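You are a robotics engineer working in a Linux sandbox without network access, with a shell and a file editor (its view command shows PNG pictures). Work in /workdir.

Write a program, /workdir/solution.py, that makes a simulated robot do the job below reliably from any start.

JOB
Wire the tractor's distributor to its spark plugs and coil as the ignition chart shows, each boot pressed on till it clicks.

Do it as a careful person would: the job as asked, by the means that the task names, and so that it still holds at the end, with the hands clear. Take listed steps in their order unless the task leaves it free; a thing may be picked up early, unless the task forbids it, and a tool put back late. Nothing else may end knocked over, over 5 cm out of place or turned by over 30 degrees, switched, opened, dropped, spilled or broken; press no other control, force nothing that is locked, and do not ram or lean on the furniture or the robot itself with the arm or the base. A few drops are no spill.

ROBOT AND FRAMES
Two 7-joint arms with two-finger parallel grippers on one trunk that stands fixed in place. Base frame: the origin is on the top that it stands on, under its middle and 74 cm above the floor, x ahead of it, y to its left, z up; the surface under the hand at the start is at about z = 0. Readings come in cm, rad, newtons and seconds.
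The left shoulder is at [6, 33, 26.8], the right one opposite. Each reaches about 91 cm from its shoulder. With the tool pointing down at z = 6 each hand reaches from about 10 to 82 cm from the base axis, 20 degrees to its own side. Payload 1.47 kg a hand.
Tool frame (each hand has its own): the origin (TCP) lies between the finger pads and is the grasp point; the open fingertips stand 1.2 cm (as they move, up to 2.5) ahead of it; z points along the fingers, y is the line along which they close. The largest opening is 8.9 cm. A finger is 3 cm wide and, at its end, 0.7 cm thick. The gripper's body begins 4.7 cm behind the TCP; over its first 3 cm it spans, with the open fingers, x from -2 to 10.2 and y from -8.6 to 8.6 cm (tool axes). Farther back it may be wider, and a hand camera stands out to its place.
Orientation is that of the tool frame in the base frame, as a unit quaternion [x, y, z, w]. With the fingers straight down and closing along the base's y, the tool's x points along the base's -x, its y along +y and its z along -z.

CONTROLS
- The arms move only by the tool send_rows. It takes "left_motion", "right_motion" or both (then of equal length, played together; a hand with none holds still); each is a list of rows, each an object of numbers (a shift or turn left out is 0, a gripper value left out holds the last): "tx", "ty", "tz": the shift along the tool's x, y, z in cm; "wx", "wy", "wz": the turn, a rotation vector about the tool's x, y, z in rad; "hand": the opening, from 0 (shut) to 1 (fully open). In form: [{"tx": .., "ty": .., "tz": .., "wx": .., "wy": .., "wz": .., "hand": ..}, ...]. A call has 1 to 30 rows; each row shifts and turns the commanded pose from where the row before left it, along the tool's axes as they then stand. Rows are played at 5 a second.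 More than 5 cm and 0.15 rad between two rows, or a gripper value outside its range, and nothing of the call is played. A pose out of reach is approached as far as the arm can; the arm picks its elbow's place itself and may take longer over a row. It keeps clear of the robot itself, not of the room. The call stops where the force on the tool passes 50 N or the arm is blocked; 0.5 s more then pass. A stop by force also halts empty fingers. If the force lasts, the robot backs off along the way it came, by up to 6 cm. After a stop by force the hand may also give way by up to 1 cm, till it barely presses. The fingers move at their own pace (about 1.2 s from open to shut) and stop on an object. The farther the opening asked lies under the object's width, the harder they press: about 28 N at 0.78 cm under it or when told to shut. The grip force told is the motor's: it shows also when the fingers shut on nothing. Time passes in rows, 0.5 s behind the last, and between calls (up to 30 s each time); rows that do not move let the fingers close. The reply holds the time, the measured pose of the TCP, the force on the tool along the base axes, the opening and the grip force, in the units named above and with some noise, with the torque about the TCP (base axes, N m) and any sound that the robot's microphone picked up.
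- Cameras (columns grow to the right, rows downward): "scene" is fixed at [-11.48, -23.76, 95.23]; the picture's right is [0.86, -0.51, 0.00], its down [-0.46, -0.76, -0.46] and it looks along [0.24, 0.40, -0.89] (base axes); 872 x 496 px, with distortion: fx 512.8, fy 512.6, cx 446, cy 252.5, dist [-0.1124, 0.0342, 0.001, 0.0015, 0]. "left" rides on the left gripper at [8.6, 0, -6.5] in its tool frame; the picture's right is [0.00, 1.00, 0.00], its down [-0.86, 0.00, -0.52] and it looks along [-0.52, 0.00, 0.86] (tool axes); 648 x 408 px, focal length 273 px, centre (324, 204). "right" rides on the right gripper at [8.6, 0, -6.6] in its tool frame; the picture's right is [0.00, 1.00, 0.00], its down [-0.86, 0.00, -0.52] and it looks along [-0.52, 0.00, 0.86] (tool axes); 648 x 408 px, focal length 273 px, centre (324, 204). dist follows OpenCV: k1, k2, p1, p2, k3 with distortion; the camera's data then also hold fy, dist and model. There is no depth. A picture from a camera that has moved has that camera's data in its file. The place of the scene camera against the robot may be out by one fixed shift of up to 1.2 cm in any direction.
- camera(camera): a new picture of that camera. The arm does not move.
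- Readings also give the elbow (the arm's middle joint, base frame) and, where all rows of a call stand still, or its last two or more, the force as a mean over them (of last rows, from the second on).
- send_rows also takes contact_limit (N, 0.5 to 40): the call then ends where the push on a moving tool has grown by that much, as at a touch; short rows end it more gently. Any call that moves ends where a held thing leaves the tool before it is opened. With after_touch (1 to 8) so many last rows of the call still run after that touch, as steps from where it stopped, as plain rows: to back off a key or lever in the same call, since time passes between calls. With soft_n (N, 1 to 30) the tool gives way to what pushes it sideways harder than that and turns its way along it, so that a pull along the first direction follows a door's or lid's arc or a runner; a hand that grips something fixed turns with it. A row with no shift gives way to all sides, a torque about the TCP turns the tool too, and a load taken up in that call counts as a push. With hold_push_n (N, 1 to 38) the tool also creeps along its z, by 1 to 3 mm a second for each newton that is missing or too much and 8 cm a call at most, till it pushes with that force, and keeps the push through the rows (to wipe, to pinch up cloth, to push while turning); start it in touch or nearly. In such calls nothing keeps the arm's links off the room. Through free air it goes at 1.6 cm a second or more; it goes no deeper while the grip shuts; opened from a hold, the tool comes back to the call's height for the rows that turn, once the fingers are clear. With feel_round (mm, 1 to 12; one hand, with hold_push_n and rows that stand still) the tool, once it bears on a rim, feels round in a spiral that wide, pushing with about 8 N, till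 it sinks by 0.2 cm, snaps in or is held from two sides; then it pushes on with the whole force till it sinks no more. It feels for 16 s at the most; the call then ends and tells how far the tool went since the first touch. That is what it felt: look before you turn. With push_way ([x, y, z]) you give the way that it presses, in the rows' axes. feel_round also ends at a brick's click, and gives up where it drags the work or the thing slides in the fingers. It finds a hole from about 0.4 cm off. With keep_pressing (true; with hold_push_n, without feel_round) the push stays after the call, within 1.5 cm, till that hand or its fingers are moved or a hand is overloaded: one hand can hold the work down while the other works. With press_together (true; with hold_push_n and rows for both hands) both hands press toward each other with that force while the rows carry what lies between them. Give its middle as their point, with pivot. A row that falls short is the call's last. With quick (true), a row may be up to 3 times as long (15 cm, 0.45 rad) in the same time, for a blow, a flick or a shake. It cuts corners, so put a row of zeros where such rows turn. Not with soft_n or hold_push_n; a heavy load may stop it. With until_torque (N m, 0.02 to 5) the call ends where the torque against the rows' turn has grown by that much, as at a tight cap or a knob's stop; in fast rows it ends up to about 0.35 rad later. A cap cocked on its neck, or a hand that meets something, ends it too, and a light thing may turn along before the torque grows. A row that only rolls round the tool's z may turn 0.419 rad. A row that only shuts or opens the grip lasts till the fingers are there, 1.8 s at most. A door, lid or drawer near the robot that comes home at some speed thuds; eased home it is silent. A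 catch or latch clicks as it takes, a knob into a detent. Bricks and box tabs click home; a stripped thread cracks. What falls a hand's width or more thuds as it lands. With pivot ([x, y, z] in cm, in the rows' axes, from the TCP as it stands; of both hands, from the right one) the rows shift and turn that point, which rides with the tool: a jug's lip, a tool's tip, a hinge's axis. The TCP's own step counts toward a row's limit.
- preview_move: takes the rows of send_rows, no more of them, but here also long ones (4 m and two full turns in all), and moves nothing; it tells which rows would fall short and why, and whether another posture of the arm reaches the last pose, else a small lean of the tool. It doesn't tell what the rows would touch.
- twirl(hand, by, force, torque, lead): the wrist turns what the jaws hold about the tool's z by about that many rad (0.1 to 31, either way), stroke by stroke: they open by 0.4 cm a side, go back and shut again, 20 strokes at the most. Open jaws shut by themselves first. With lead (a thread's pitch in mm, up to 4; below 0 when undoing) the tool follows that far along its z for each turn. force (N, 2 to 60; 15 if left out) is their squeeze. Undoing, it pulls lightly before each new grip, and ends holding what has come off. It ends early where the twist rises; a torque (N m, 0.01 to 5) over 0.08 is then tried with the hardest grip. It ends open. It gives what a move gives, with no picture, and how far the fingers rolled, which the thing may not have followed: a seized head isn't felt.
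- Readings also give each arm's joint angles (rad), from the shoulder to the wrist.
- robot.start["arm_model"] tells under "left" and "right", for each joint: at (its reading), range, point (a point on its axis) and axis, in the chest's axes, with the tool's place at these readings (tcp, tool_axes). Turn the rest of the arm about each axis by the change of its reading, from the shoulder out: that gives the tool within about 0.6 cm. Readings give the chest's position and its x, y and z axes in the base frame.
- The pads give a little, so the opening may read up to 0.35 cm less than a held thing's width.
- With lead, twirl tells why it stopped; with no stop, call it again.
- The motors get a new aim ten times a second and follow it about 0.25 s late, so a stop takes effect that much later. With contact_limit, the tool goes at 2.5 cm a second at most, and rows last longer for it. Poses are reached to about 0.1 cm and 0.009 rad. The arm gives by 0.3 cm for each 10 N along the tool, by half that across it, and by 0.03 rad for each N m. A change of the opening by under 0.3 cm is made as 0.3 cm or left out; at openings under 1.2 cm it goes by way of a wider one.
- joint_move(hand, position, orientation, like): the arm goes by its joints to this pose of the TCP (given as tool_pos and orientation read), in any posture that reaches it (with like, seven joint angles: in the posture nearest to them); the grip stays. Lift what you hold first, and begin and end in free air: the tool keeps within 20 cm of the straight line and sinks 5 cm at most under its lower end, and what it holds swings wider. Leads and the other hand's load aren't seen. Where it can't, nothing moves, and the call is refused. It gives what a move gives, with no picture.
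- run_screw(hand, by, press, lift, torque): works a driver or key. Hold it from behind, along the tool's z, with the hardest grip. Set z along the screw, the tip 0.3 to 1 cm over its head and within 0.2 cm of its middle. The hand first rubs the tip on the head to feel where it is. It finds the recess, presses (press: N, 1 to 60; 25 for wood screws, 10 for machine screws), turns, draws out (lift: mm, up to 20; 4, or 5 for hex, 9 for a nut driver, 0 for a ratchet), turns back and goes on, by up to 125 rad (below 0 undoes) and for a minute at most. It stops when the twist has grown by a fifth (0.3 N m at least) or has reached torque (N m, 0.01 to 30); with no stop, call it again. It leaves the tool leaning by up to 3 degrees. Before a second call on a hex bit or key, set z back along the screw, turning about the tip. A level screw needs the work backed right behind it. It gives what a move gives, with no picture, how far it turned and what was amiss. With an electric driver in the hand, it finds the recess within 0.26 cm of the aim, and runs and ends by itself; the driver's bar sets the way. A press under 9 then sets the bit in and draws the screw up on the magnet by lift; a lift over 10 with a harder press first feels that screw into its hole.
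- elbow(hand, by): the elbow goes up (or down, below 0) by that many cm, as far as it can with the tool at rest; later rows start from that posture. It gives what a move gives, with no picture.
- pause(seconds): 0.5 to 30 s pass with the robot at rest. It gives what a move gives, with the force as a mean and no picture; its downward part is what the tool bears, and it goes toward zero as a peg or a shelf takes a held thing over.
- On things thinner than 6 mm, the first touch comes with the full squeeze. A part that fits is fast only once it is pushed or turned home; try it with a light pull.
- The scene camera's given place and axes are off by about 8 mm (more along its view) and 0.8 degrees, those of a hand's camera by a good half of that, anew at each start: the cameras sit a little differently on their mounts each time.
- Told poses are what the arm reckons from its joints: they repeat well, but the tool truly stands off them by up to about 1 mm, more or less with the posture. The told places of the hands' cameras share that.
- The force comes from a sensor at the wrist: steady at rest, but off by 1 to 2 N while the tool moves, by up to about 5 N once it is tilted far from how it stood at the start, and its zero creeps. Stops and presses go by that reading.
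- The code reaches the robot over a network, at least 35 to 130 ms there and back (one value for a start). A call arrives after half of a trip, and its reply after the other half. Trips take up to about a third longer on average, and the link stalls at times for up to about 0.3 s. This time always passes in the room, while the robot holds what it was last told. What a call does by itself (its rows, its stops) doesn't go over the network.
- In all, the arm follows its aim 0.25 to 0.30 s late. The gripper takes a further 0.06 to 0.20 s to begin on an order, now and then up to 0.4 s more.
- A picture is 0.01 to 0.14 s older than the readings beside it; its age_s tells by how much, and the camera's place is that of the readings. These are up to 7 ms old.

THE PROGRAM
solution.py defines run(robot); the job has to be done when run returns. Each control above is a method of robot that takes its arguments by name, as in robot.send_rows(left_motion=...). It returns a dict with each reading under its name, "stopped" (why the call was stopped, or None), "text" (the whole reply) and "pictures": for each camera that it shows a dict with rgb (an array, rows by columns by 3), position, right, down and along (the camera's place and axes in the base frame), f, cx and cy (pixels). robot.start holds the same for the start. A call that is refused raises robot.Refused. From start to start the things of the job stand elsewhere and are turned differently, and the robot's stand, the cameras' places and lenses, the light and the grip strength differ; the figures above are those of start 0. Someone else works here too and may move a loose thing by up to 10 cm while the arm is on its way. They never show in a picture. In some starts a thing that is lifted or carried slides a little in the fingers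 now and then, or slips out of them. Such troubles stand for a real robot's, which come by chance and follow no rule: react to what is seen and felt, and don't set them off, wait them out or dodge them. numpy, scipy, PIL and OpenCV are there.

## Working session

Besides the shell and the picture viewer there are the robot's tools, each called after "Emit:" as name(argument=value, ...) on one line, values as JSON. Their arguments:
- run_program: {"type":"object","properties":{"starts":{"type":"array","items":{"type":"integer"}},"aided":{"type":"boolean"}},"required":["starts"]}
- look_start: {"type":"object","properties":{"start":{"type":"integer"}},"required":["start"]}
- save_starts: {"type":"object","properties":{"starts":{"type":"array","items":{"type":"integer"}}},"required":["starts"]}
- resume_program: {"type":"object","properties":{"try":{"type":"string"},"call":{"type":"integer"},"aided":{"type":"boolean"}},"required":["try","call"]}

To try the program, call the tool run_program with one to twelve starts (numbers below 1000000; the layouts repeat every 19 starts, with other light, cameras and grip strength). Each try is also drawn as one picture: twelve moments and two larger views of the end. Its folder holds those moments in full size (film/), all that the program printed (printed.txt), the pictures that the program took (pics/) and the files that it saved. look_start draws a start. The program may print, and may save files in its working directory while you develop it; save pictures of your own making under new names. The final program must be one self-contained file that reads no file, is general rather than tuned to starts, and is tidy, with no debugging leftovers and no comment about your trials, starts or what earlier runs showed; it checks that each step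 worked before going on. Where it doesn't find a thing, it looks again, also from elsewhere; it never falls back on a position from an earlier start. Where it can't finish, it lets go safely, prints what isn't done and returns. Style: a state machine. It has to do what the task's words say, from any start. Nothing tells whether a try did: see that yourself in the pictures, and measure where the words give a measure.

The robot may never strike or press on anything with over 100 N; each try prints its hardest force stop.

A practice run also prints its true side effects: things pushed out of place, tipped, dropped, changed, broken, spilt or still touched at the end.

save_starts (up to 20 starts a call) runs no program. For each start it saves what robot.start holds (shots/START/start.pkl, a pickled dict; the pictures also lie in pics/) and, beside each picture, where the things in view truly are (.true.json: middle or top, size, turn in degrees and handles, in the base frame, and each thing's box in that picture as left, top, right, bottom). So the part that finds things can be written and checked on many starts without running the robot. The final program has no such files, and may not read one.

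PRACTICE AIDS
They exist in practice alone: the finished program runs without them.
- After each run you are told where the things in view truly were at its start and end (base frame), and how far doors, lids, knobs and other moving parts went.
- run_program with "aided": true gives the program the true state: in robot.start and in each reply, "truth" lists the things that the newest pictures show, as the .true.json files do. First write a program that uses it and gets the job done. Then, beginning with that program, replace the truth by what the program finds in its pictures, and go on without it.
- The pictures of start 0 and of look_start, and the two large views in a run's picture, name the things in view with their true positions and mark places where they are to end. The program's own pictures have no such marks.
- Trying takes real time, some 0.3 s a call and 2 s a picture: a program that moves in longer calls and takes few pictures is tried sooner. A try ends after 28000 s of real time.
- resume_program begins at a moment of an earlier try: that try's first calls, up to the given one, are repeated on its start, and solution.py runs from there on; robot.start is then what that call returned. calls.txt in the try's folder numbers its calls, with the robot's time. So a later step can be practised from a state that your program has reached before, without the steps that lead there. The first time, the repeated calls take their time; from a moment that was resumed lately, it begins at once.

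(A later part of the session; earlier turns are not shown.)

```bash
cd /workdir && cat src/d_view.py src/e_find.py
```

```text
# ---------------------------------------------------------------- pictures

class View:
    """A picture from a hand's camera. Its pose follows the latest calibration of that camera."""

    def __init__(self, hand, picture):
        self.hand, self.rgb, self.f = hand, np.asarray(picture['rgb'], np.float32), picture['f']
        self.centre = np.array([picture['cx'], picture['cy']])
        axes = np.stack([picture['right'], picture['down'], picture['along']], 1)
        self.told = pose(picture['position'], Rotation.from_matrix(axes).as_matrix())
        self.value = self.rgb.max(2)
        self.black = 0.45 * np.percentile(self.value, 60)

    @property
    def pose(self):
        return self.told @ self.hand.correction

    @property
    def place(self):
        return self.pose[:3, 3]

    def project(self, points):
        camera = self.pose
        local = (np.asarray(points) - camera[:3, 3]) @ camera[:3, :3]
        return self.centre + self.f * local[..., :2] / np.maximum(local[..., 2:], 0.1)

    def sights(self, pixels):
        """Directions to the pixels, in the camera's own axes."""
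        flat = (np.reshape(pixels, (-1, 2)) - self.centre) / self.f
        return unit(np.c_[flat, np.ones(len(flat))])

    def rays(self, pixels):
        return self.sights(pixels) @ self.pose[:3, :3].T

    def at_height(self, pixel, z):
        ray = self.rays(pixel)[0]
        return self.place + ray * (z - self.place[2]) / min(ray[2], -0.01)

    def sample(self, image, points, outside=0):
        """The image's values at a grid of places."""
        return cv2.remap(image, np.float32(self.project(points)), None, cv2.INTER_LINEAR, borderValue=outside)

    def colours(self, points):
        return self.sample(self.rgb, points)

    def features(self):
        grey = cv2.cvtColor(np.uint8(self.rgb), cv2.COLOR_RGB2GRAY)
        sift = cv2.SIFT_create(1500, contrastThreshold=0.02, enable_precise_upscale=True)
        keys, looks = sift.detectAndCompute(grey, None)
        return np.array([key.pt for key in keys]).reshape(-1, 2), looks

    def brass(self):
        """The middles of small brass-coloured spots."""
        red, green, blue = cv2.split(cv2.GaussianBlur(self.rgb, (0, 0), 0.6))
        yellow = np.maximum(green - blue - 0.5 * np.abs(red - 1.3 * green), 0)
        purity = np.maximum(green - blue, 0) / (green + blue + 30)
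        smooth, strength = cv2.GaussianBlur(yellow, (0, 0), 1), np.sqrt(yellow * purity)
        rise = cv2.morphologyEx(smooth, cv2.MORPH_TOPHAT, cv2.getStructuringElement(cv2.MORPH_ELLIPSE, (17, 17)))
        peaks = (smooth == cv2.dilate(smooth, np.ones((7, 7)))) & (rise > 10) & (purity > 0.2)
        spots = []
        for v, u in np.argwhere(peaks[10:-10, 10:-10]):
            patch = strength[v:v + 21, u:u + 21]
            patch = patch / cv2.GaussianBlur(patch, (0, 0), 0.8)[8:13, 8:13].max()
            labels = ndimage.label(patch > 0.62)[0]
            spot = labels == labels[10, 10]
            if labels[10, 10] and spot.sum() == spot[1:-1, 1:-1].sum():
                dv, du = ndimage.center_of_mass(np.clip(4 * patch - 2, 0, 1) * ndimage.binary_dilation(spot))
                spots.append((u + du, v + dv))
        return np.array(spots).reshape(-1, 2)


def crossing(a, ray_a, b, ray_b):
    """Where pairs of rays from a and b come closest, the angle they miss by, and the nearer one's length."""
    normal = np.cross(ray_a, ray_b)
    size = (normal ** 2).sum(-1) + 1e-12
    reach_a = (np.cross(b - a, ray_b) * normal).sum(-1) / size
    reach_b = (np.cross(b - a, ray_a) * normal).sum(-1) / size
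    miss = ((b - a) * normal).sum(-1) / np.sqrt(size) / (np.hypot(reach_a, reach_b) + 1e-9)
    points = (a + ray_a * reach_a[..., None] + b + ray_b * reach_b[..., None]) / 2
    return points, miss, np.minimum(reach_a, reach_b)


@functools.lru_cache(maxsize=None)
def matches(a, b):
    """Pixels of the same features in two views, without those that ride with the camera."""
    (pixels_a, looks_a), (pixels_b, looks_b) = a.features, b.features
    pairs = []
    if min(len(pixels_a), len(pixels_b)) > 1:
        pairs = [(m.queryIdx, m.trainIdx) for m, n in cv2.BFMatcher().knnMatch(looks_a, looks_b, k=2)
                 if m.distance < 0.75 * n.distance and norm(pixels_a[m.queryIdx] - pixels_b[m.trainIdx]) > 3]
    i, j = np.array(pairs, int).reshape(-1, 2).T
    return pixels_a[i], pixels_b[j]


def calibrate(hand):
    """Finds how the camera truly sits on the gripper: so that the rays to matched features meet."""
    ends = [[], []]
    for pair in itertools.combinations(hand.views, 2):
        for end, view, pixels in zip(ends, pair, matches(*pair)):
            end += [(view.told, sight) for sight in view.sights(pixels)]
    if len(ends[0]) < 100:
        raise Trouble(f'too few features for the {hand.side} camera')
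    ends = [[np.array(column) for column in zip(*end)] for end in ends]

    def meet(six, use=slice(None)):
        rays = []
        for told, sights in ends:
            cameras = told[use] @ nudge(six)
            rays += [cameras[:, :3, 3], np.einsum('nij,nj->ni', cameras[:, :3, :3], sights[use])]
        return crossing(*rays)

    six, f, spread = np.zeros(6), hand.views[0].f, np.repeat([2, 0.04], 3)
    for gate in (12, 4, 1.5):
        points, miss, reach = meet(six)
        good = (np.abs(miss) * f < gate) & (reach > 8) & (reach < 70) & (points[:, 2] > -3)
        six = least_squares(lambda x: np.r_[meet(x, good)[1] * f, x / spread], six, loss='soft_l1',
                            f_scale=gate / 5, x_scale=spread).x
    if good.sum() < 100:
        raise Trouble(f'the pictures of the {hand.side} camera do not agree')
    hand.correction = nudge(six)


# ---------------------------------------------------------------- finding the chart and the terminals

FIRING_ORDER = (1, 3, 4, 2)     # on the chart: clockwise from above, beginning at the tower with the white ring
RING_RADIUS, RING_DEPTH, DIGIT_DEPTH = 1.05, 2.55, 3.85     # depths count down from a terminal's tip


def find_chart(views):
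    """Fits a leaning plane to the features above the bench and follows its paper to both ends."""
    cloud = []
    for a, b in itertools.combinations(views, 2):
        ray_a, ray_b = (view.rays(pixels) for view, pixels in zip((a, b), matches(a, b)))
        points, miss, reach = crossing(a.place, ray_a, b.place, ray_b)
        sure = (np.abs(miss) * a.f < 1) & (reach > 8) & (reach < 80) & ((ray_a * ray_b).sum(1) < 0.99)
        cloud += [p for p in points[sure] if 3 < p[2] < 40]
    cloud = np.array(cloud).reshape(-1, 3)
    if len(cloud) < 50:
        raise Trouble('the chart is not found')
    trios = cloud[np.random.default_rng(0).integers(len(cloud), size=(3000, 3))]
    normals = unit(np.cross(trios[:, 1] - trios[:, 0], trios[:, 2] - trios[:, 0]) + 1e-9)
    lying_on = np.abs(cloud @ normals.T - (normals * trios[:, 0]).sum(1)) < 0.4
    face = cloud[lying_on[:, (lying_on.sum(0) * (np.abs(np.abs(normals[:, 2]) - 0.45) < 0.3)).argmax()]]
    if len(face) < 50:
        raise Trouble('the chart is not found')
    middle = face.mean(0)
    normal = np.linalg.svd(face - middle, full_matrices=False)[2][2]
    normal *= np.sign(normal[2])
    along = unit(np.cross([0, 0, 1], normal))
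    upward = np.cross(normal, along)
    steps, heights = np.arange(-45, 45, 0.5), np.arange(1, 40, 0.5)
    grid = middle + steps[:, None, None] * along + ((heights - middle[2]) / upward[2])[:, None] * upward
    seen = np.array([view.colours(grid) for view in views if (view.place - middle) @ normal > 5])
    lit = seen.max(-1) > 70
    pale = lit & (np.ptp(seen, axis=-1) < 0.09 * seen.sum(-1))
    paper = ndimage.binary_closing(pale.sum(0) > 0.7 * lit.sum(0) + 0.4, np.ones((3, 3)))
    paper = ndimage.label(ndimage.binary_opening(ndimage.binary_fill_holes(paper), np.ones((4, 4))))[0]
    paper = paper == np.bincount(paper.ravel(), paper.ravel() > 0).argmax()
    low, high = steps[paper.sum(1) > 0.25 * paper.sum(1).max()][[0, -1]]
    top = max(heights[paper.sum(0) > 0.25 * paper.sum(0).max()][-1], np.percentile(face[:, 2], 95)) + 1
    ridge = middle + along * (low + high) / 2 + upward * (top - middle[2]) / upward[2]
    return Chart(pose(ridge) @ turn('z', bearing(along)), (high - low) / 2 + 0.7, math.acos(normal[2]))


def find_tips(views):
    """Places at which brass spots from several views meet, the best supported first."""
    views = [view for view in views if len(view.brass)]
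    guesses = [np.zeros((0, 3))]
    for a, b in itertools.combinations(views, 2):
        ray_a, ray_b = a.rays(a.brass)[:, None], b.rays(b.brass)[None]
        points, miss, reach = crossing(a.place, ray_a, b.place, ray_b)
        wide = (ray_a * ray_b).sum(-1) < 0.98
        guesses.append(points[wide & (np.abs(miss) * a.f < 1.2) & (reach > 8) & (reach < 55) & (points[..., 2] > 4)])
    guesses = np.concatenate(guesses)
    misses = [norm(view.project(guesses)[:, None] - view.brass, axis=2) for view in views]
    tips = []
    while len(guesses):
        votes = sum(np.clip(1.5 - miss.min(1) / 2, 0, 1) for miss in misses)
        best = votes.argmax()
        if votes[best] < 2.7:
            break
        weights, pulls = np.zeros((3, 3)), np.zeros(3)
        for view, miss in zip(views, misses):
            spot = miss[best].argmin()
            if miss[best, spot] < 3:
                ray = view.rays(view.brass[spot])[0]
                weight = (np.eye(3) - np.outer(ray, ray)) / norm(guesses[best] - view.place) ** 2
                weights, pulls = weights + weight, pulls + weight @ view.place
                miss[:, spot] = np.inf
        tip = np.linalg.solve(weights, pulls)
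        if all(norm(tip - other) > 1 for other in tips):
            tips.append(tip)
    return tips


def group_tips(tips):
    """Sorts the tips into the cap's centre, its four towers (clockwise), the row of plugs and the coil's."""
    def level_with(tip, among):
        return [p for p in among if p is not tip and abs(p[2] - tip[2]) < 0.6]

    for centre in tips:
        towers = sorted(level_with(centre, tips), key=lambda p: norm(p - centre))[:4]
        spokes = [p - centre for p in towers]
        if len(towers) == 4 and norm(sum(spokes)) < 1.2 and np.ptp(norm(spokes, axis=1)) < 0.7:
            break
    else:
        raise Trouble('the distributor is not found')
    towers.sort(key=lambda p: -bearing(p - centre))
    others = [p for p in tips if norm(p - centre) > norm(spokes[-1]) + 1]
    for first, last in itertools.combinations(others, 2):
        thirds = np.linspace(first, last, 4)
        plugs = [min(others, key=lambda p: norm(p - spot)) for spot in thirds]
        if norm(last - first) > 9 and abs(last[2] - first[2]) < 0.8 and norm(plugs - thirds, axis=1).max() < 0.6:
            break
    else:
        raise Trouble('the spark plugs are not found')
    others = [p for p in others if segment_gap(p, first, last) > 3]
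    for coil in others:
        beside = [p for p in others if p is not coil and norm(p[:2] - coil[:2]) < 3]
        if beside and all(p[2] < coil[2] - 0.5 for p in beside):
            return centre, towers, plugs, coil
    raise Trouble('the coil is not found')


def ringed_tower(towers, views):
    """Which tower has the white ring round its foot."""
    def whiteness(tip, view):
        round_it = np.radians(bearing(view.place - tip) + np.linspace(-60, 60, 13))
        spokes = np.stack([np.cos(round_it), np.sin(round_it), 0 * round_it], 1)
        band = tip - [0, 0, RING_DEPTH] + (RING_RADIUS + np.linspace(-0.15, 0.15, 5))[:, None, None] * spokes
        return np.median(view.colours(band)[..., 1:].min(-1).max(0))

    seen = np.array([[whiteness(tip, view) for tip in towers] for view in views])
    seen = seen[(seen > 20).all(1)]
    if len(seen) >= 3:
        scores = np.median(seen / np.median(seen, axis=1, keepdims=True), axis=0)
        if scores.max() > 1.25 * np.sort(scores)[-2]:
            return scores.argmax()
    raise Trouble('the white ring is not made out')


def numbered_plugs(plugs, views):
    """The plugs in the order of the digits beside them."""
    along = unit((plugs[-1] - plugs[0]) * [1, 1, 0])
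    across, pitch = np.cross(along, [0, 0, 1]), norm(plugs[1] - plugs[0])
    steps = np.arange(-pitch / 2, pitch / 2, 0.1)
    grid = steps[None, :, None] * along + steps[:, None, None] * across - [0, 0, DIGIT_DEPTH]
    patches = [[view.colours(tip + grid).min(-1) for view in views if norm(view.place - tip) < 36] for tip in plugs]

    def likeness(digit, quarters, tip_patches):
        ink = cv2.putText(np.zeros((110, 100), np.uint8), str(digit), (20, 85), cv2.FONT_HERSHEY_SIMPLEX, 3, 255, 12)
        glyph = np.rot90(cv2.GaussianBlur(cv2.resize(np.float32(ink), (20, 22), interpolation=cv2.INTER_AREA), (0, 0), 0.7), quarters)
        fits = [cv2.matchTemplate(patch, glyph.copy(), cv2.TM_CCOEFF_NORMED).max() for patch in tip_patches]
        return np.mean(np.sort(fits + [0, 0])[-2:])

    forward, backward = (max(sum(likeness(d, quarters, p) for d, p in zip(digits, patches)) for quarters in range(4))
                         for digits in ((1, 2, 3, 4), (4, 3, 2, 1)))
    if abs(forward - backward) < 0.2:
        raise Trouble('the numbers of the plugs are not made out')
    return plugs if forward > backward else plugs[::-1]
```

```bash
cd /workdir && cat src/f_boot.py; cat dev/spy.py dev/mk.sh dev/hook.py dev/res.py dev/tab.py
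```

```text
# ---------------------------------------------------------------- finding the boots and leads

def circles(axis, height, sections):
    """Points on circles round the x or z axis of a boot; each section is a place on that axis and a radius."""
    t = np.linspace(0, 2 * np.pi, 24, endpoint=False)
    points = np.concatenate([np.c_[r * np.cos(t), r * np.sin(t), np.full(24, at)] for at, r in sections])
    return (points if axis == 'z' else points[:, ::-1]) + [0, 0, height]


BOOT_PARTS = (circles('z', 0, [(0, 0.88), (3.45, 0.9), (3.7, 0.7)]), circles('x', 2.9, [(0.5, 0.58), (1.9, 0.45)]))
CABLE_ROOT = circles('x', 2.9, [(1.9, 0.35)])
GRIP_HEIGHT = 2.6
PINCH = pose((0, 0, GRIP_HEIGHT))
BOOT_MIDDLE, BOOT_OUTLET = np.array([0, 0, 1.9]), np.array([1.9, 0, 2.9])
CABLE_LENGTH, STRIDE = 36, 1.5


@dataclass(eq=False)
class Lead:
    colour: str
    ends: list      # where the middles of its boots are, the one nearer the robot first


def cable_masks(rgb):
    red, green, blue = np.moveaxis(rgb, -1, 0)
    return {'orange': (red > 80) & (green < 0.63 * red) & (blue < 0.7 * green),
            'blue': (blue > 60) & (blue > 1.35 * green) & (blue > 1.3 * red)}


def outline(view, boot):
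    """Points of the boot (in its own frame) along its outline in the view, and the outline's normals there."""
    flats = [np.float32(view.project(apply(boot, part))) for part in BOOT_PARTS]
    hulls = [cv2.convexHull(flat, returnPoints=False)[:, 0] for flat in flats]
    points, normals = [], []
    for k, (part, flat, hull) in enumerate(zip(BOOT_PARTS, flats, hulls)):
        loop = np.append(hull, hull[0])
        sides = np.diff(flat[loop], axis=0)
        run = np.r_[0, np.cumsum(norm(sides, axis=1))]
        at = np.linspace(0, run[-1], 40 if k else 80, endpoint=False)
        spots = np.stack([np.interp(at, run, column) for column in part[loop].T], 1)
        sides = sides[np.minimum(np.searchsorted(run, at, 'right') - 1, len(sides) - 1)]
        other = flats[1 - k][hulls[1 - k]]
        free = [cv2.pointPolygonTest(other, tuple(p), True) < -0.7 for p in view.project(apply(boot, spots))]
        points.append(spots[free])
        normals.append(unit(sides[free, ::-1] * [1, -1] + 1e-9))
    eye = unit(apply(inv(boot), view.place) - BOOT_OUTLET)
    if 0.25 < eye[0] < 0.9:
        near = CABLE_ROOT[unit(CABLE_ROOT - BOOT_OUTLET) @ unit(eye * [0, 1, 1]) > 0.7]
        points.append(near)
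        normals.append(unit(view.project(apply(boot, near + [0.3, 0, 0])) - view.project(apply(boot, near))))
    return np.concatenate(points), np.concatenate(normals)


def edges(view, boot, reach):
    """Looks across the outline, up to reach cm, for the step from black to lighter.

    Gives the outline's points and normals where there is one, the pixels of the steps, and the share found."""
    points, normals = outline(view, boot)
    pixels = view.project(apply(boot, points))
    span = int(np.clip(round(reach * view.f / norm(boot[:3, 3] - view.place)), 2, 30))
    steps = np.arange(-span - 2, span + 2.1, 0.5)
    lines = np.float32(pixels[:, None] + steps[:, None] * normals[:, None])
    profile = cv2.remap(view.value, lines, None, cv2.INTER_LINEAR)
    inner, outer, slope = profile[:, :-8], profile[:, 8:], profile[:, 6:-2] - profile[:, 2:-6]
    fitting = (inner > 0) & (inner < 1.15 * view.black) & (outer > np.maximum(1.5 * inner + 10, view.black))
    best = (slope * fitting * (1 - 0.4 * np.abs(steps[4:-4]) / span)).argmax(1)
    found = fitting[np.arange(len(best)), best]
    weight = np.maximum(slope, 0) ** 2 * (np.abs(np.arange(slope.shape[1]) - best[:, None]) <= 3) + 1e-9
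    pixels = pixels + normals * (weight @ steps[4:-4] / weight.sum(1))[:, None]
    return points[found], normals[found], pixels[found], found.mean()


def fit_boot(views, guess, doubt=None, reaches=(0.8, 0.5, 0.3, 0.2)):
    """Moves the boot from guess till its outline lies on the edges in the views.

    doubt gives a new pose's distances from what is expected, in standard deviations.
    Returns the pose and the share of the outline that lies on an edge in each view."""
    boot = guess
    for reach in reaches:
        found = [edges(view, boot, reach) for view in views]

        def misses(T):
            return [((view.project(apply(T, points)) - pixels) * normals).sum(1)
                    for view, (points, normals, pixels, _) in zip(views, found)]

        def residuals(T):
            near = six_of(inv(boot) @ T) / [1, 1, 1, 0.5, 0.5, 0.5]
            return np.concatenate(misses(T)), np.r_[near, doubt(T) if doubt else []]

        fitted = boot
        for _ in range(3):
            edge, prior = residuals(fitted)
            weight = np.r_[0.7 / np.hypot(1, edge / (5 * reach)) ** 2, np.ones(len(prior))]
            now = np.r_[edge, prior]
            slopes = np.stack([np.concatenate(residuals(fitted @ nudge(d))) - now for d in np.eye(6) * 1e-3], 1) * 1e3
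            fitted = fitted @ nudge(-np.linalg.lstsq(slopes * weight[:, None], now * weight, rcond=None)[0])
        boot = fitted
    shares = [share * (np.abs(miss) < 1).mean() if len(miss) else 0 for miss, (*_, share) in zip(misses(boot), found)]
    return boot, np.array(shares)


def cable_share(views, boot, colour):
    """In what share of the views the cable shows where it should leave the boot."""
    root = apply(boot, BOOT_OUTLET + np.linspace(0.1, 0.9, 5)[:, None] * [1, 0, 0])
    return np.mean([cable_masks(view.colours(root[None]))[colour].any() for view in views])


def find_boot(views, guesses, colour):
    """The best of the fits from the guesses, or None if no two views bear it out."""
    def rated(boot, shares):
        return np.sort(shares)[-3:].mean() + 0.3 * cable_share(views, boot, colour), np.sort(shares)[-2], boot

    rough = [rated(*fit_boot(views, guess, reaches=(1, 0.5, 0.3))) for guess in guesses]
    _, second, boot = rated(*fit_boot(views, max(rough, key=lambda fit: fit[0])[2], reaches=(0.3, 0.2, 0.2)))
    return boot if second > 0.55 and cable_share(views, boot, colour) > 0.3 else None


def standing(middle):
    """Guesses for an upright boot whose outlet may point anywhere."""
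    return [pose(middle) @ turn('z', yaw) @ pose(-BOOT_MIDDLE) for yaw in range(0, 360, 45)]


def lying(views, cable, colour):
    """Guesses for the boot at the end of a traced cable: for each roll round the cable, the pose thereabouts that
    covers most black and has the cable at its outlet."""
    out = unit(cable[-3] - cable[-1])
    along = pose(cable[-1]) @ turn('z', bearing(out)) @ turn('y', -math.degrees(math.asin(out[2])))
    jitter = np.array([nudge(six) for six in np.random.default_rng(0).normal(0, [1.3, 0.3, 0.3, 0.2, 0.35, 0.35], (4000, 6))])
    parts = np.concatenate(BOOT_PARTS)[::5] * [0.9, 0.8, 1], BOOT_OUTLET + np.outer([0.3, 0.8], [1, 0, 0])
    masks = [(np.float32(view.value < view.black), np.float32(cable_masks(view.rgb)[colour])) for view in views]
    guesses = []
    for roll in range(0, 360, 30):
        boots = along @ turn('x', roll) @ jitter @ pose(-BOOT_OUTLET)
        body, root = (boots[:, None, :3, 3] + part @ boots[:, :3, :3].transpose(0, 2, 1) for part in parts)
        scores = sum(view.sample(black, body).mean(1) + 0.4 * view.sample(coloured, root).mean(1)
                     for view, (black, coloured) in zip(views, masks))
        guesses.append(boots[scores.argmax()])
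    return guesses


def held_boot(view, gripped):
    """Where the boot's mouth is in the tool's frame, or None if it isn't made out.

    Since it was gripped it may have slid and tipped between the pads. The camera sees tipping poorly, so only half
    of that is believed."""
    tool = view.told @ inv(view.hand.mount)

    def doubt(boot):
        change = six_of(inv(gripped @ PINCH) @ inv(tool) @ boot @ PINCH)
        return change / [0.08, 0.05, 0.5, 0.005, 0.12, 0.3]

    guesses = [tool @ gripped @ pose((0, 0, -slide)) for slide in (0, 0.7, 1.4)]
    fits = [fit_boot([view], guess, doubt, (0.5, 0.3, 0.2)) for guess in guesses]
    boot, shares = max(fits, key=lambda fit: fit[1][0] - 0.001 * (doubt(fit[0]) ** 2).sum())
    return gripped @ pose((inv(tool @ gripped) @ boot)[:3, 3] * [0.5, 0, 1]) if shares[0] > 0.15 else None


def cable_ends(view):
    """For each stretch of cable in the view: its colour and the places of the boot-sized black blobs it touches."""
    black = cv2.morphologyEx(np.uint8(view.value < view.black), cv2.MORPH_OPEN, np.ones((3, 3)))
    _, blobs, stats, middles = cv2.connectedComponentsWithStats(black)
    places = np.array([view.at_height(pixel, 2.7) for pixel in middles])
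    reach = norm(places - view.place, axis=1)
    area = stats[:, cv2.CC_STAT_AREA] * (reach / view.f) ** 2 * ((places - view.place) @ view.pose[:3, 2] / reach) ** 3
    sized = (area > 2) & (area < 10) & (reach < 60)
    for colour, mask in cable_masks(view.rgb).items():
        count, stretches, sizes, _ = cv2.connectedComponentsWithStats(cv2.dilate(np.uint8(mask), np.ones((3, 3))))
        for k in range(1, count):
            if sizes[k, cv2.CC_STAT_AREA] > 40:
                touched = np.unique(blobs[cv2.dilate(np.uint8(stretches == k), np.ones((5, 5))) > 0])
                yield colour, [places[i] for i in touched if sized[i]]


def find_leads(views):
    """The leads on the bench: pairs of boots, each seen several times, that a view shows joined by a cable."""
    stretches = [stretch for view in views for stretch in cable_ends(view)]
    leads = []
    for colour in sorted({colour for colour, _ in stretches}):
        own = [ends for seen, ends in stretches if seen == colour]
        boots = np.array([end for ends in own for end in ends])
        pairs = np.array([sorted(ends, key=lambda end: norm(end[:2])) for ends in own
                          if len(ends) == 2 and norm(ends[0] - ends[1]) > 10])
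        while len(pairs):
            best = pairs[(norm(pairs[:, None] - pairs, axis=3).max(2) < 2).sum(1).argmax()]
            sightings = [boots[norm(boots - end, axis=1) < 2] for end in best]
            if min(map(len, sightings)) > 1:
                leads.append(Lead(colour, [np.median(places, 0) for places in sightings]))
            pairs = pairs[norm(pairs - best, axis=2).min(1) > 2.5]
    return leads


def trace_cable(views, start, colour):
    """Points along the cable that leaves the boot at start: the smooth line that the views bear out best."""
    def nearness(mask):
        return np.exp(-cv2.distanceTransform(np.uint8(~mask), cv2.DIST_L2, 3) / 2)

    maps = []
    for view in views:
        cable, like_red_paint = cable_masks(view.rgb)[colour], view.rgb[..., 1] < 0.38 * view.rgb[..., 0]
        maps.append(0.65 * nearness(cable) + 0.35 * nearness(cable & ~like_red_paint))

    def gain(points):
        seen = np.array([view.sample(near, points[None], np.nan)[0] for view, near in zip(views, maps)])
        return np.nansum(seen, 0) / (np.isfinite(seen).sum(0) + 1) - 0.3 - (points[:, 2] < -0.3)

    ways = unit(np.random.default_rng(0).normal(size=(800, 3)))
    lines = start + ways[:, None] * [[1.5], [3]]
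    scores, best = gain(lines[:, -1]), (-np.inf, None)
    for _ in range(round(CABLE_LENGTH / STRIDE)):
        keep = np.argsort(-scores)
        keep = keep[np.sort(np.unique(np.round(2 * lines[keep, -1]), axis=0, return_index=True)[1])[:150]]
        lines, scores = lines[keep], scores[keep]
        best = max(best, (scores[0], lines[0, 1:]), key=lambda pair: pair[0])
        straight = unit(lines[:, -1] - lines[:, -2]) @ ways.T
        i, j = np.nonzero(straight > 0.7)
        lines = np.concatenate([lines[i], lines[i, -1:] + STRIDE * ways[j, None]], 1)
        scores = scores[i] + gain(lines[:, -1]) - (1 - straight[i, j])
    return best[1]


import time, traceback, pickle
_TR = {}
class Spy:
    """wraps the robot: keeps the newest truth and time"""
    def __init__(s, r): s._r = r; s.start = r.start; s.Refused = r.Refused; s.t = 0; s.n = 0; s.truth = None; s.rep = r.start
    def __getattr__(s, k):
        f = getattr(s._r, k)
        def g(**a):
            s.n += 1
            try: rep = f(**a)
            except s._r.Refused as e:
                s.n -= 1; log('   #%d REFUSED' % s.n, k, np.array(s.rep[a['hand'] + '_joint angles']) if 'hand' in a else '', np.array(a.get('like', 0)), np.array(a.get('position', 0))); raise
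            s.t = rep.get('time', s.t); s.rep = {**s.rep, **rep}
            if k == 'joint_move' and np.abs(np.array(rep[a['hand'] + '_joint angles']) - a['like']).max() > 0.45: log('   #%d DEVIATED' % s.n, np.array(a['like']), np.array(rep[a['hand'] + '_joint angles']))
            if rep.get('truth'): s.truth = rep['truth']
            if rep.get('stopped') or rep.get('heard'): log('   #%d' % s.n, k, (rep.get('stopped') or '')[:90] if 'as much as was asked' not in str(rep.get('stopped')) else 'touch', 'heard', rep.get('heard'))
            return rep
        return g
def show(T): return '%s yaw %.0f lean %s' % (T[:3, 3].round(2), bearing(T[:, 0]), np.degrees(T[:2, 2]).round(0))
def true_boot(spy, p):
    if not spy.truth: return None
    bs = [t for t in spy.truth if 'boot' in t['name']]
    if not bs: return None
    t = min(bs, key=lambda t: norm(np.array(t['centre']) - p))
    return t['centre'], t.get('yaw'), t.get('tilt')
_hb = held_boot
def held_boot(view, expected):
    r = _hb(view, expected)
    if r is None: log('     held: not made out')
    else:
        d = (inv(expected) @ r)[:3, 3]
        B = view.told @ inv(view.hand.mount) @ r
        log('     held change', d, 'centre', apply(B, (0.5, 0, 1.9)), 'true', true_boot(_TR['spy'], B[:3, 3]))
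    return r
_fb = find_boot
def find_boot(views, guesses, colour):
    r = _fb(views, guesses, colour)
    log('     find_boot', len(views), None if r is None else (show(r), apply(r, (0.5, 0, 1.9)), 'true', true_boot(_TR['spy'], r[:3, 3])))
    return r
_pt = plan_move
def plan_move(hand, *a):
    p = _pt(hand, *a)
    if not p: log('     no plan', hand.side)
    if p:
        P, Rr, _ = hand.chain.frames(p.carry); psi = np.degrees(np.unwrap(np.arctan2(-Rr[:, 1, 0], -Rr[:, 0, 0])))
        log('     plan', hand.side, 'toward' if p.grip[0, 0] > 0 else 'away', 'tilt %.0f' % np.degrees(np.arccos(-p.grip[2, 2])), 'lean %.0f' % (np.degrees(six_of(p.lean)[3]) if p.lean is not None else 0), 'outlet %.0f' % bearing(p.seat[:, 0]), 'psi %.0f..%.0f' % (psi[0], psi[-1]), 'mid', P[len(P) // 2].round(0))
    return p
_push = Job.push
def push(self, *a):
    h = self.hand; mv = h.move; tr = []
    def move(*x, **k):
        r = mv(*x, **k); tr.append((h.tool[2, 3] - a[0][2, 3], *(h.force - self.zero))); return r
    h.move = move
    tr.append((h.tool[2, 3] - a[0][2, 3], *(h.force - self.zero)))
    try: r = _push(self, *a)
    finally: h.move = mv
    log('     push', r, ' '.join('%.2f:%.0f,%.0f,%.0f' % t for t in tr), 'w %.2f' % h.width)
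    return r
Job.push = push
_tc = trace_cable
def trace_cable(views, start, colour):
    r = _tc(views, start, colour); log('     trace', len(views), 'n', len(r), 'from', start, 'to', r[-1], 'true', true_boot(_TR['spy'], r[-1]))
    job = _TR['job']
    if job.task and start is job.task.mate.place:
        _TR.setdefault('traces', []).append(dict(name=job.task.terminal.name, start=start, colour=colour, cable=r, truth=true_boot(_TR['spy'], r[-1]), views=[pack(v) for v in views]))
    return r
_fb1 = find_boot
def find_boot(views, guesses, colour):
    if len(guesses) > 9: _TR.setdefault('finds', []).append(dict(cable=_TR['job'].task.cable, colour=colour, truth=true_boot(_TR['spy'], guesses[0][:3, 3]), views=[pack(v) for v in views]))
    return _fb1(views, guesses, colour)
def pack(v):
    if not hasattr(v, '_p'): v._p = dict(rgb=cv2.imencode('.png', np.uint8(v.rgb))[1], f=v.f, centre=v.centre, told=v.told, side=v.hand.side, correction=v.hand.correction)
    return v._p
def before(job, state): return state
def begin(job): return job.survey
def early(robot): pass
def run(robot):
    early(robot)
    spy = _TR['spy'] = Spy(robot)
    job = _TR['job'] = Job(spy)
    _TR['rng'] = np.random.default_rng(int(robot.start['pictures']['left']['rgb'].sum()) % 99991)
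    state = begin(job)
    while state:
        log('#%d t=%.0f' % (spy.n, spy.t), state.__name__, job.task.terminal.name if job.task else '')
        if state == job.choose:
            _TR.setdefault('dumps', {})[spy.n] = pickle.dumps(dict(tips=job.tips, chart=vars(job.room.chart), posts=job.room.posts, floor=job.room.floor, corrections=[h.correction for h in job.room.hands],
                tasks=[dict(vars(t), mate=None, terminal=dict(vars(t.terminal))) for t in job.tasks]))
        try:
            nxt = before(job, state)()
        except (Trouble, robot.Refused) as e:
            log('   TROUBLE', e)
            if str(e) != 'dropped': print(state.__name__, job.task.terminal.name if job.task else '', str(e)[:40])
            state = job.recover(state); continue
        except Exception:
            log(traceback.format_exc()); print(traceback.format_exc()[-300:]); break
        if state.__name__ == 'study':
            for t in job.terminals: log('     ', t.name, t.tip)
            log('     chart', show(job.room.chart.frame), job.room.chart.half_width)
        state = nxt
    pickle.dump(_TR.get('dumps'), open('dumps.pkl', 'wb'))
    if 'traces' in _TR: pickle.dump(dict(traces=_TR['traces'], finds=_TR.get('finds', [])), open('search.pkl', 'wb'))
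    log(job.report()); print(job.report(), 'time', spy.t, 'calls', spy.n)
cd /workdir; cat src/*.py > solution.py; if [ "$1" = s0 ]; then cat dev/hook.py >> solution.py; elif [ -n "$1" ]; then cat dev/hook.py dev/spy.py dev/$1.py >> solution.py; fi
_LOG = open('log.txt', 'w')
np.set_printoptions(precision=2, suppress=True, linewidth=200)
def log(*a): print(*a, file=_LOG); _LOG.flush()
def prime(robot):
    """after a resume: give robot.start both hands' pictures and readings"""
    pics = {s: robot.camera(camera=s)['pictures'][s] for s in ('left', 'right')}
    rep = robot.pause(seconds=0.5)
    robot.start.update({k: v for k, v in rep.items() if k != 'pictures'}); robot.start['pictures'] = pics
    if 'arm_model' not in robot.start: log('no arm model', list(robot.start))
import base64
early = prime
def begin(job):
    d = pickle.loads(base64.b64decode('gASV9A0AAAAAAAB9lCiMBHRpcHOUXZQojBZudW1weS5fY29yZS5tdWx0aWFycmF5lIwMX3JlY29uc3RydWN0lJOUjAVudW1weZSMB25kYXJyYXmUk5RLAIWUQwFilIeUUpQoSwFLA4WUaAaMBWR0eXBllJOUjAJmOJSJiIeUUpQoSwOMATyUTk5OSv////9K/////0sAdJRiiUMYKVyPwvUoNEC4HoXrUbgZQAAAAAAAACRAlHSUYmgFaAhLAIWUaAqHlFKUKEsBSwOFlGgSiUMYKVyPwvUoI0AK16NwPUoxQB+F61G4niNAlHSUYmgFaAhLAIWUaAqHlFKUKEsBSwOFlGgSiUMYZmZmZmYmNEBI4XoUrscuQArXo3A9CiRAlHSUYmgFaAhLAIWUaAqHlFKUKEsBSwOFlGgSiUMYrkfhehQuI0A9CtejcH02QBSuR+F6lCNAlHSUYmgFaAhLAIWUaAqHlFKUKEsBSwOFlGgSiUMYKVyPwvUoNEAfhetRuF44QOxRuB6F6yNAlHSUYmgFaAhLAIWUaAqHlFKUKEsBSwOFlGgSiUMYZmZmZmZmEUBI4XoUrkcxQJqZmZmZmSNAlHSUYmgFaAhLAIWUaAqHlFKUKEsBSwOFlGgSiUMYZmZmZmYmNECPwvUoXK9AQB+F61G4HiRAlHSUYmgFaAhLAIWUaAqHlFKUKEsBSwOFlGgSiUMYUrgehetREUCF61G4HoU2QPYoXI/CdSNAlHSUYmgFaAhLAIWUaAqHlFKUKEsBSwOFlGgSiUMYCtejcD0KIkBcj8L1KFwHQHsUrkfheiZAlHSUYmgFaAhLAIWUaAqHlFKUKEsBSwOFlGgSiUMY7FG4HoXrG0BmZmZmZuYzQClcj8L1qCNAlHSUYmWMBWNoYXJ0lH2UKIwFZnJhbWWUaAVoCEsAhZRoCoeUUpQoSwFLBEsEhpRoEolDgCNRam2P27E/9v9wcQvs7z8AAAAAAAAAAJqZmZmZeUxA9v9wcQvs778jUWptj9uxPwAAAAAAAAAAw/UoXI9CMkAAAAAAAAAAAAAAAAAAAAAAAAAAAAAA8D8AAAAAAAA5QAAAAAAAAAAAAAAAAAAAAAAAAAAAAAAAAAAAAAAAAPA/lHSUYowKaGFsZl93aWR0aJRHQDVzMzMzMzOMBXNsb3BllEc/8MFSOC1zZXWMBWZsb29ylEdAMGZmZmZmZowFcG9zdHOUXZQoaAxLB2gDjAZzY2FsYXKUk5RoEkMIAAAAAAAAI0CUhpRSlIeUaB9LB2hcaBJDCArXo3A9CiNAlIaUUpSHlGgrSwdoXGgSQwjsUbgehesiQJSGlFKUh5RoN0sHaFxoEkMIH4XrUbgeI0CUhpRSlIeUaElLBWhcaBJDCMP1KFyPQidAlIaUUpSHlGhDR0AEAAAAAAAAaFxoEkMIFa5H4XoUKkCUhpRSlIeUZYwLY29ycmVjdGlvbnOUXZQoaAVoCEsAhZRoCoeUUpQoSwFLBEsEhpRoD4wCZjiUiYiHlFKUKEsDaBNOTk5K//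///0r/////SwB0lGKJQ4BHz/Ri2P/vPzy7AWYNbVy/kBD4/NgmeL+8TQOhu3LIP7KOGnLHO1w/2miFtPj/7z/c43bGqVtgv0grCoIzKLi//ltpeHUqeD9OaXNqRkZgP0q9pFzX/+8/cIBaTRqh3L8AAAAAAAAAAAAAAAAAAAAAAAAAAAAAAAAAAAAAAADwP5R0lGJoBWgISwCFlGgKh5RSlChLAUsESwSGlGh9iUOAK+5Vtvr/7z+/f23OPVRhPyNDPJ49skg/3hDJuKVWvb99xyzb9lVhv+VEbA76/+8/sKPbgJHfUT9GLnp9PUmhP8t9kmLdnki/KnQhET/mUb+gdhEo/v/vP8RJsHqK9eO/AAAAAAAAAAAAAAAAAAAAAAAAAAAAAAAAAAAAAAAA8D+UdJRiZYwFdGFza3OUXZQofZQojAZjb2xvdXKUjAZvcmFuZ2WUjAh0ZXJtaW5hbJR9lCiMBG5hbWWUjAZwbHVnIDSUjAN0aXCUaAyMBGJvb3SUaAVoCEsAhZRoCoeUUpQoSwFLBEsEhpRoEolDgDnJvbF/s+M/0mP0U2I36T8AAAAAAAAAAClcj8L1KDRA0mP0U2I36b85yb2xf7PjPwAAAAAAAAAAuB6F61G4GUAAAAAAAAAAAAAAAAAAAAAAAAAAAAAA8D+amZmZmZkfQAAAAAAAAAAAAAAAAAAAAAAAAAAAAAAAAAAAAAAAAPA/lHSUYnWMA3BlZ5RoBWgISwCFlGgKh5RSlChLAUsDhZRoEolDGAAAAAAAAABAAAAAAAAAJMCamZmZmZkFQJR0lGKMBXBsYWNllGgFaAhLAIWUaAqHlFKUKEsBSwOFlGgSiUMYKVyPwvUoNEC4HoXrUbgZQJqZmZmZmSNAlHSUYowIc2V0YmFja3OUSwB1fZQoaIpoi2iMfZQoaI6MB3Rvd2VyIDSUaJBoGWiRaAVoCEsAhZRoCoeUUpQoSwFLBEsEhpRoEolDgJAGk8F9kNA/Fb9IR93o7j8AAAAAAAAAAClcj8L1KCNAFb9IR93o7r+QBpPBfZDQPwAAAAAAAAAACtejcD1KMUAAAAAAAAAAAAAAAAAAAAAAAAAAAAAA8D/Yo3A9CtceQAAAAAAAAAAAAAAAAAAAAAAAAAAAAAAAAAAAAAAAAPA/lHSUYnVomGgFaAhLAIWUaAqHlFKUKEsBSwOFlGgSiUMYAAAAAACAQEAAAAAAAAAkwJqZmZmZmQVAlHSUYmifaAVoCEsAhZRoCoeUUpQoSwFLA4WUaBKJQxgpXI/C9SgjQArXo3A9SjFAuR6F61E4I0CUdJRiaKZLAHV9lChoimiLaIx9lChojowGcGx1ZyAzlGiQaB9okWgFaAhLAIWUaAqHlFKUKEsBSwRLBIaUaBKJQ4Cq/5givQHZP29mLJjGdO2/AAAAAAAAAABmZmZmZiY0QG9mLJjGdO0/qv+YIr0B2T8AAAAAAAAAAEjhehSuxy5AAAAAAAAAAAAAAAAAAAAAAAAAAAAAAPA/rkfhehSuH0AAAAAAAAAAAAAAAAAAAAAAAAAAAAAAAAAAAAAAAADwP5R0lGJ1aJhoBWgISwCFlGgKh5RSlChLAUsDhZRoEolDGAAAAAAAAABAAAAAAACAR0CamZmZmZkFQJR0lGJon2gFaAhLAIWUaAqHlFKUKEsBSwOFlGgSiUMYZmZmZmYmNEBI4XoUrscuQKRwPQrXoyNAlHSUYmimSwB1fZQoaIpoi2iMfZQoaI6MB3Rvd2VyIDOUaJBoJWiRaAVoCEsAhZRoCoeUUpQoSwFLBEsEhpRoEolDgAEAAAAAAOA/qkxY6Hq2678AAAAAAAAAAK5H4XoULiNAqkxY6Hq26z8BAAAAAADgPwAAAAAAAAAAPQrXo3B9NkAAAAAAAAAAAAAAAAAAAAAAAAAAAAAA8D/C9Shcj8IeQAAAAAAAAAAAAAAAAAAAAAAAAAAAAAAAAAAAAAAAAPA/lHSUYnVomGgFaAhLAIWUaAqHlFKUKEsBSwOFlGgSiUMYAAAAAACAQEAAAAAAAIBHQJqZmZmZmQVAlHSUYmifaAVoCEsAhZRoCoeUUpQoSwFLA4WUaBKJQxiuR+F6FC4jQD0K16NwfTZArkfhehQuI0CUdJRiaKZLAHV9lChoimiLaIx9lChojowGcGx1ZyAylGiQaCtokWgFaAhLAIWUaAqHlFKUKEsBSwRLBIaUaBKJQ4BTmDd3LQzbP2fXLTB5AO2/AAAAAAAAAAApXI/C9Sg0QGfXLTB5AO0/U5g3dy0M2z8AAAAAAAAAAB+F61G4XjhAAAAAAAAAAAAAAAAAAAAAAAAAAAAAAPA/cj0K16NwH0AAAAAAAAAAAAAAAAAAAAAAAAAAAAAAAAAAAAAAAADwP5R0lGJ1aJhoBW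gISwCFlGgKh5RSlChLAUsDhZRoEolDGAAAAAAAAABAAAAAAACASkCamZmZmZkFQJR0lGJon2gFaAhLAIWUaAqHlFKUKEsBSwOFlGgSiUMYKVyPwvUoNEAfhetRuF44QIbrUbgehSNAlHSUYmimSwB1fZQoaIpoi2iMfZQoaI6MB3Rvd2VyIDKUaJBoMWiRTnVomGgFaAhLAIWUaAqHlFKUKEsBSwOFlGgSiUMYAAAAAACAQEAAAAAAAIBKQJqZmZmZmQVAlHSUYmifagABAABopksBdX2UKGiKaItojH2UKGiOjAZwbHVnIDGUaJBoN2iRTnVomGgFaAhLAIWUaAqHlFKUKEsBSwOFlGgSiUMYAAAAAAAAAEAAAAAAAIBNQJqZmZmZmQVAlHSUYmifagkBAABopksAdX2UKGiKaItojH2UKGiOjAd0b3dlciAxlGiQaD1okU51aJhoBWgISwCFlGgKh5RSlChLAUsDhZRoEolDGAAAAAAAgEBAAAAAAACATUCamZmZmZkFQJR0lGJon2oSAQAAaKZLAHV9lChoiowEYmx1ZZRojH2UKGiOjAh0aGUgY29pbJRokGhDaJFOdWiYaAVoCEsAhZRoCoeUUpQoSwFLA4WUaBKJQxgAAAAAAAAAQAAAAAAAADDAmpmZmZmZBUCUdJRiaJ9qHAEAAGimSwB1fZQoaIpqFwEAAGiMfZQoaI6MEHRoZSBjZW50cmUgdG93ZXKUaJBoSWiRTnVomGgFaAhLAIWUaAqHlFKUKEsBSwOFlGgSiUMYAAAAAACAQEAAAAAAAAAwwJqZmZmZmQVAlHSUYmifaiUBAABopksAdWV1Lg==')); only = 'tower 2'
    job.tips, job.room.chart, job.room.posts, job.room.floor = d['tips'], Chart(**d['chart']), d['posts'], d['floor']
    for h, c in zip(job.room.hands, d['corrections']): h.correction = c
    job.tasks = [Task(**dict(t, terminal=Terminal(**t['terminal']))) for t in d['tasks']]; job.terminals = [t.terminal for t in job.tasks]
    for k, t in enumerate(job.tasks): t.mate = job.tasks[k ^ 1]
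    if only:
        for t in job.tasks:
            if t.terminal.name == only: t.setbacks = max(1, min(t.setbacks, 1))
            elif not t.done and t.mate.terminal.name != only: t.setbacks = 99
    return job.choose
def before(job, state):
    if True and any(t.done and t.terminal.name == 'tower 2' for t in job.tasks): return lambda: None
    if state == job.inspect: return lambda: None
    return state
import sys,re,glob
for d in sorted(sum([glob.glob(a) for a in sys.argv[1:]],[])):
    out=[];cur=None;state=None
    for l in open(d+'/log.txt'):
        m=re.match(r'#\d+ t=\d+ (\w+) (.*)',l)
        if m:
            state=m[1]
            if state=='grasp':
                n=m[2].split(); cur=dict(n=(n[0][0].upper()+n[1]) if n[0]!='the' else n[1][:2].upper(),s='',f=0,g=g); out.append(cur)
        m=re.search(r'plan \w+ (\w)\w+ tilt (\d+)',l)
        if m: g=m[1]+m[2]
        m=re.search(r'held change \[(.*?)\].*, (\d+)\)',l)
        if m and state=='carry' and cur: v=[float(x) for x in m[1].split()]; cur['s']+=' t%s'%m[2]+(' z%.1f'%v[2] if abs(v[2])>0.3 else '')
        if 'push' in l and cur:
            fs=[int(x) for x in re.findall(r',(-?\d+) ',l)]; cur['f']=max([cur['f']]+fs)
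            if state=='engage': cur['e']=cur.get('e',0)+1
        if 'TROUBLE' in l and cur: cur['s']+=' !'
    print(d[5:], ' | '.join('%s %s%s F%d%s'%(c['n'],c['g'],c['s'],c['f'],' e%d'%c['e'] if c.get('e',1)>1 else '') for c in out))
```

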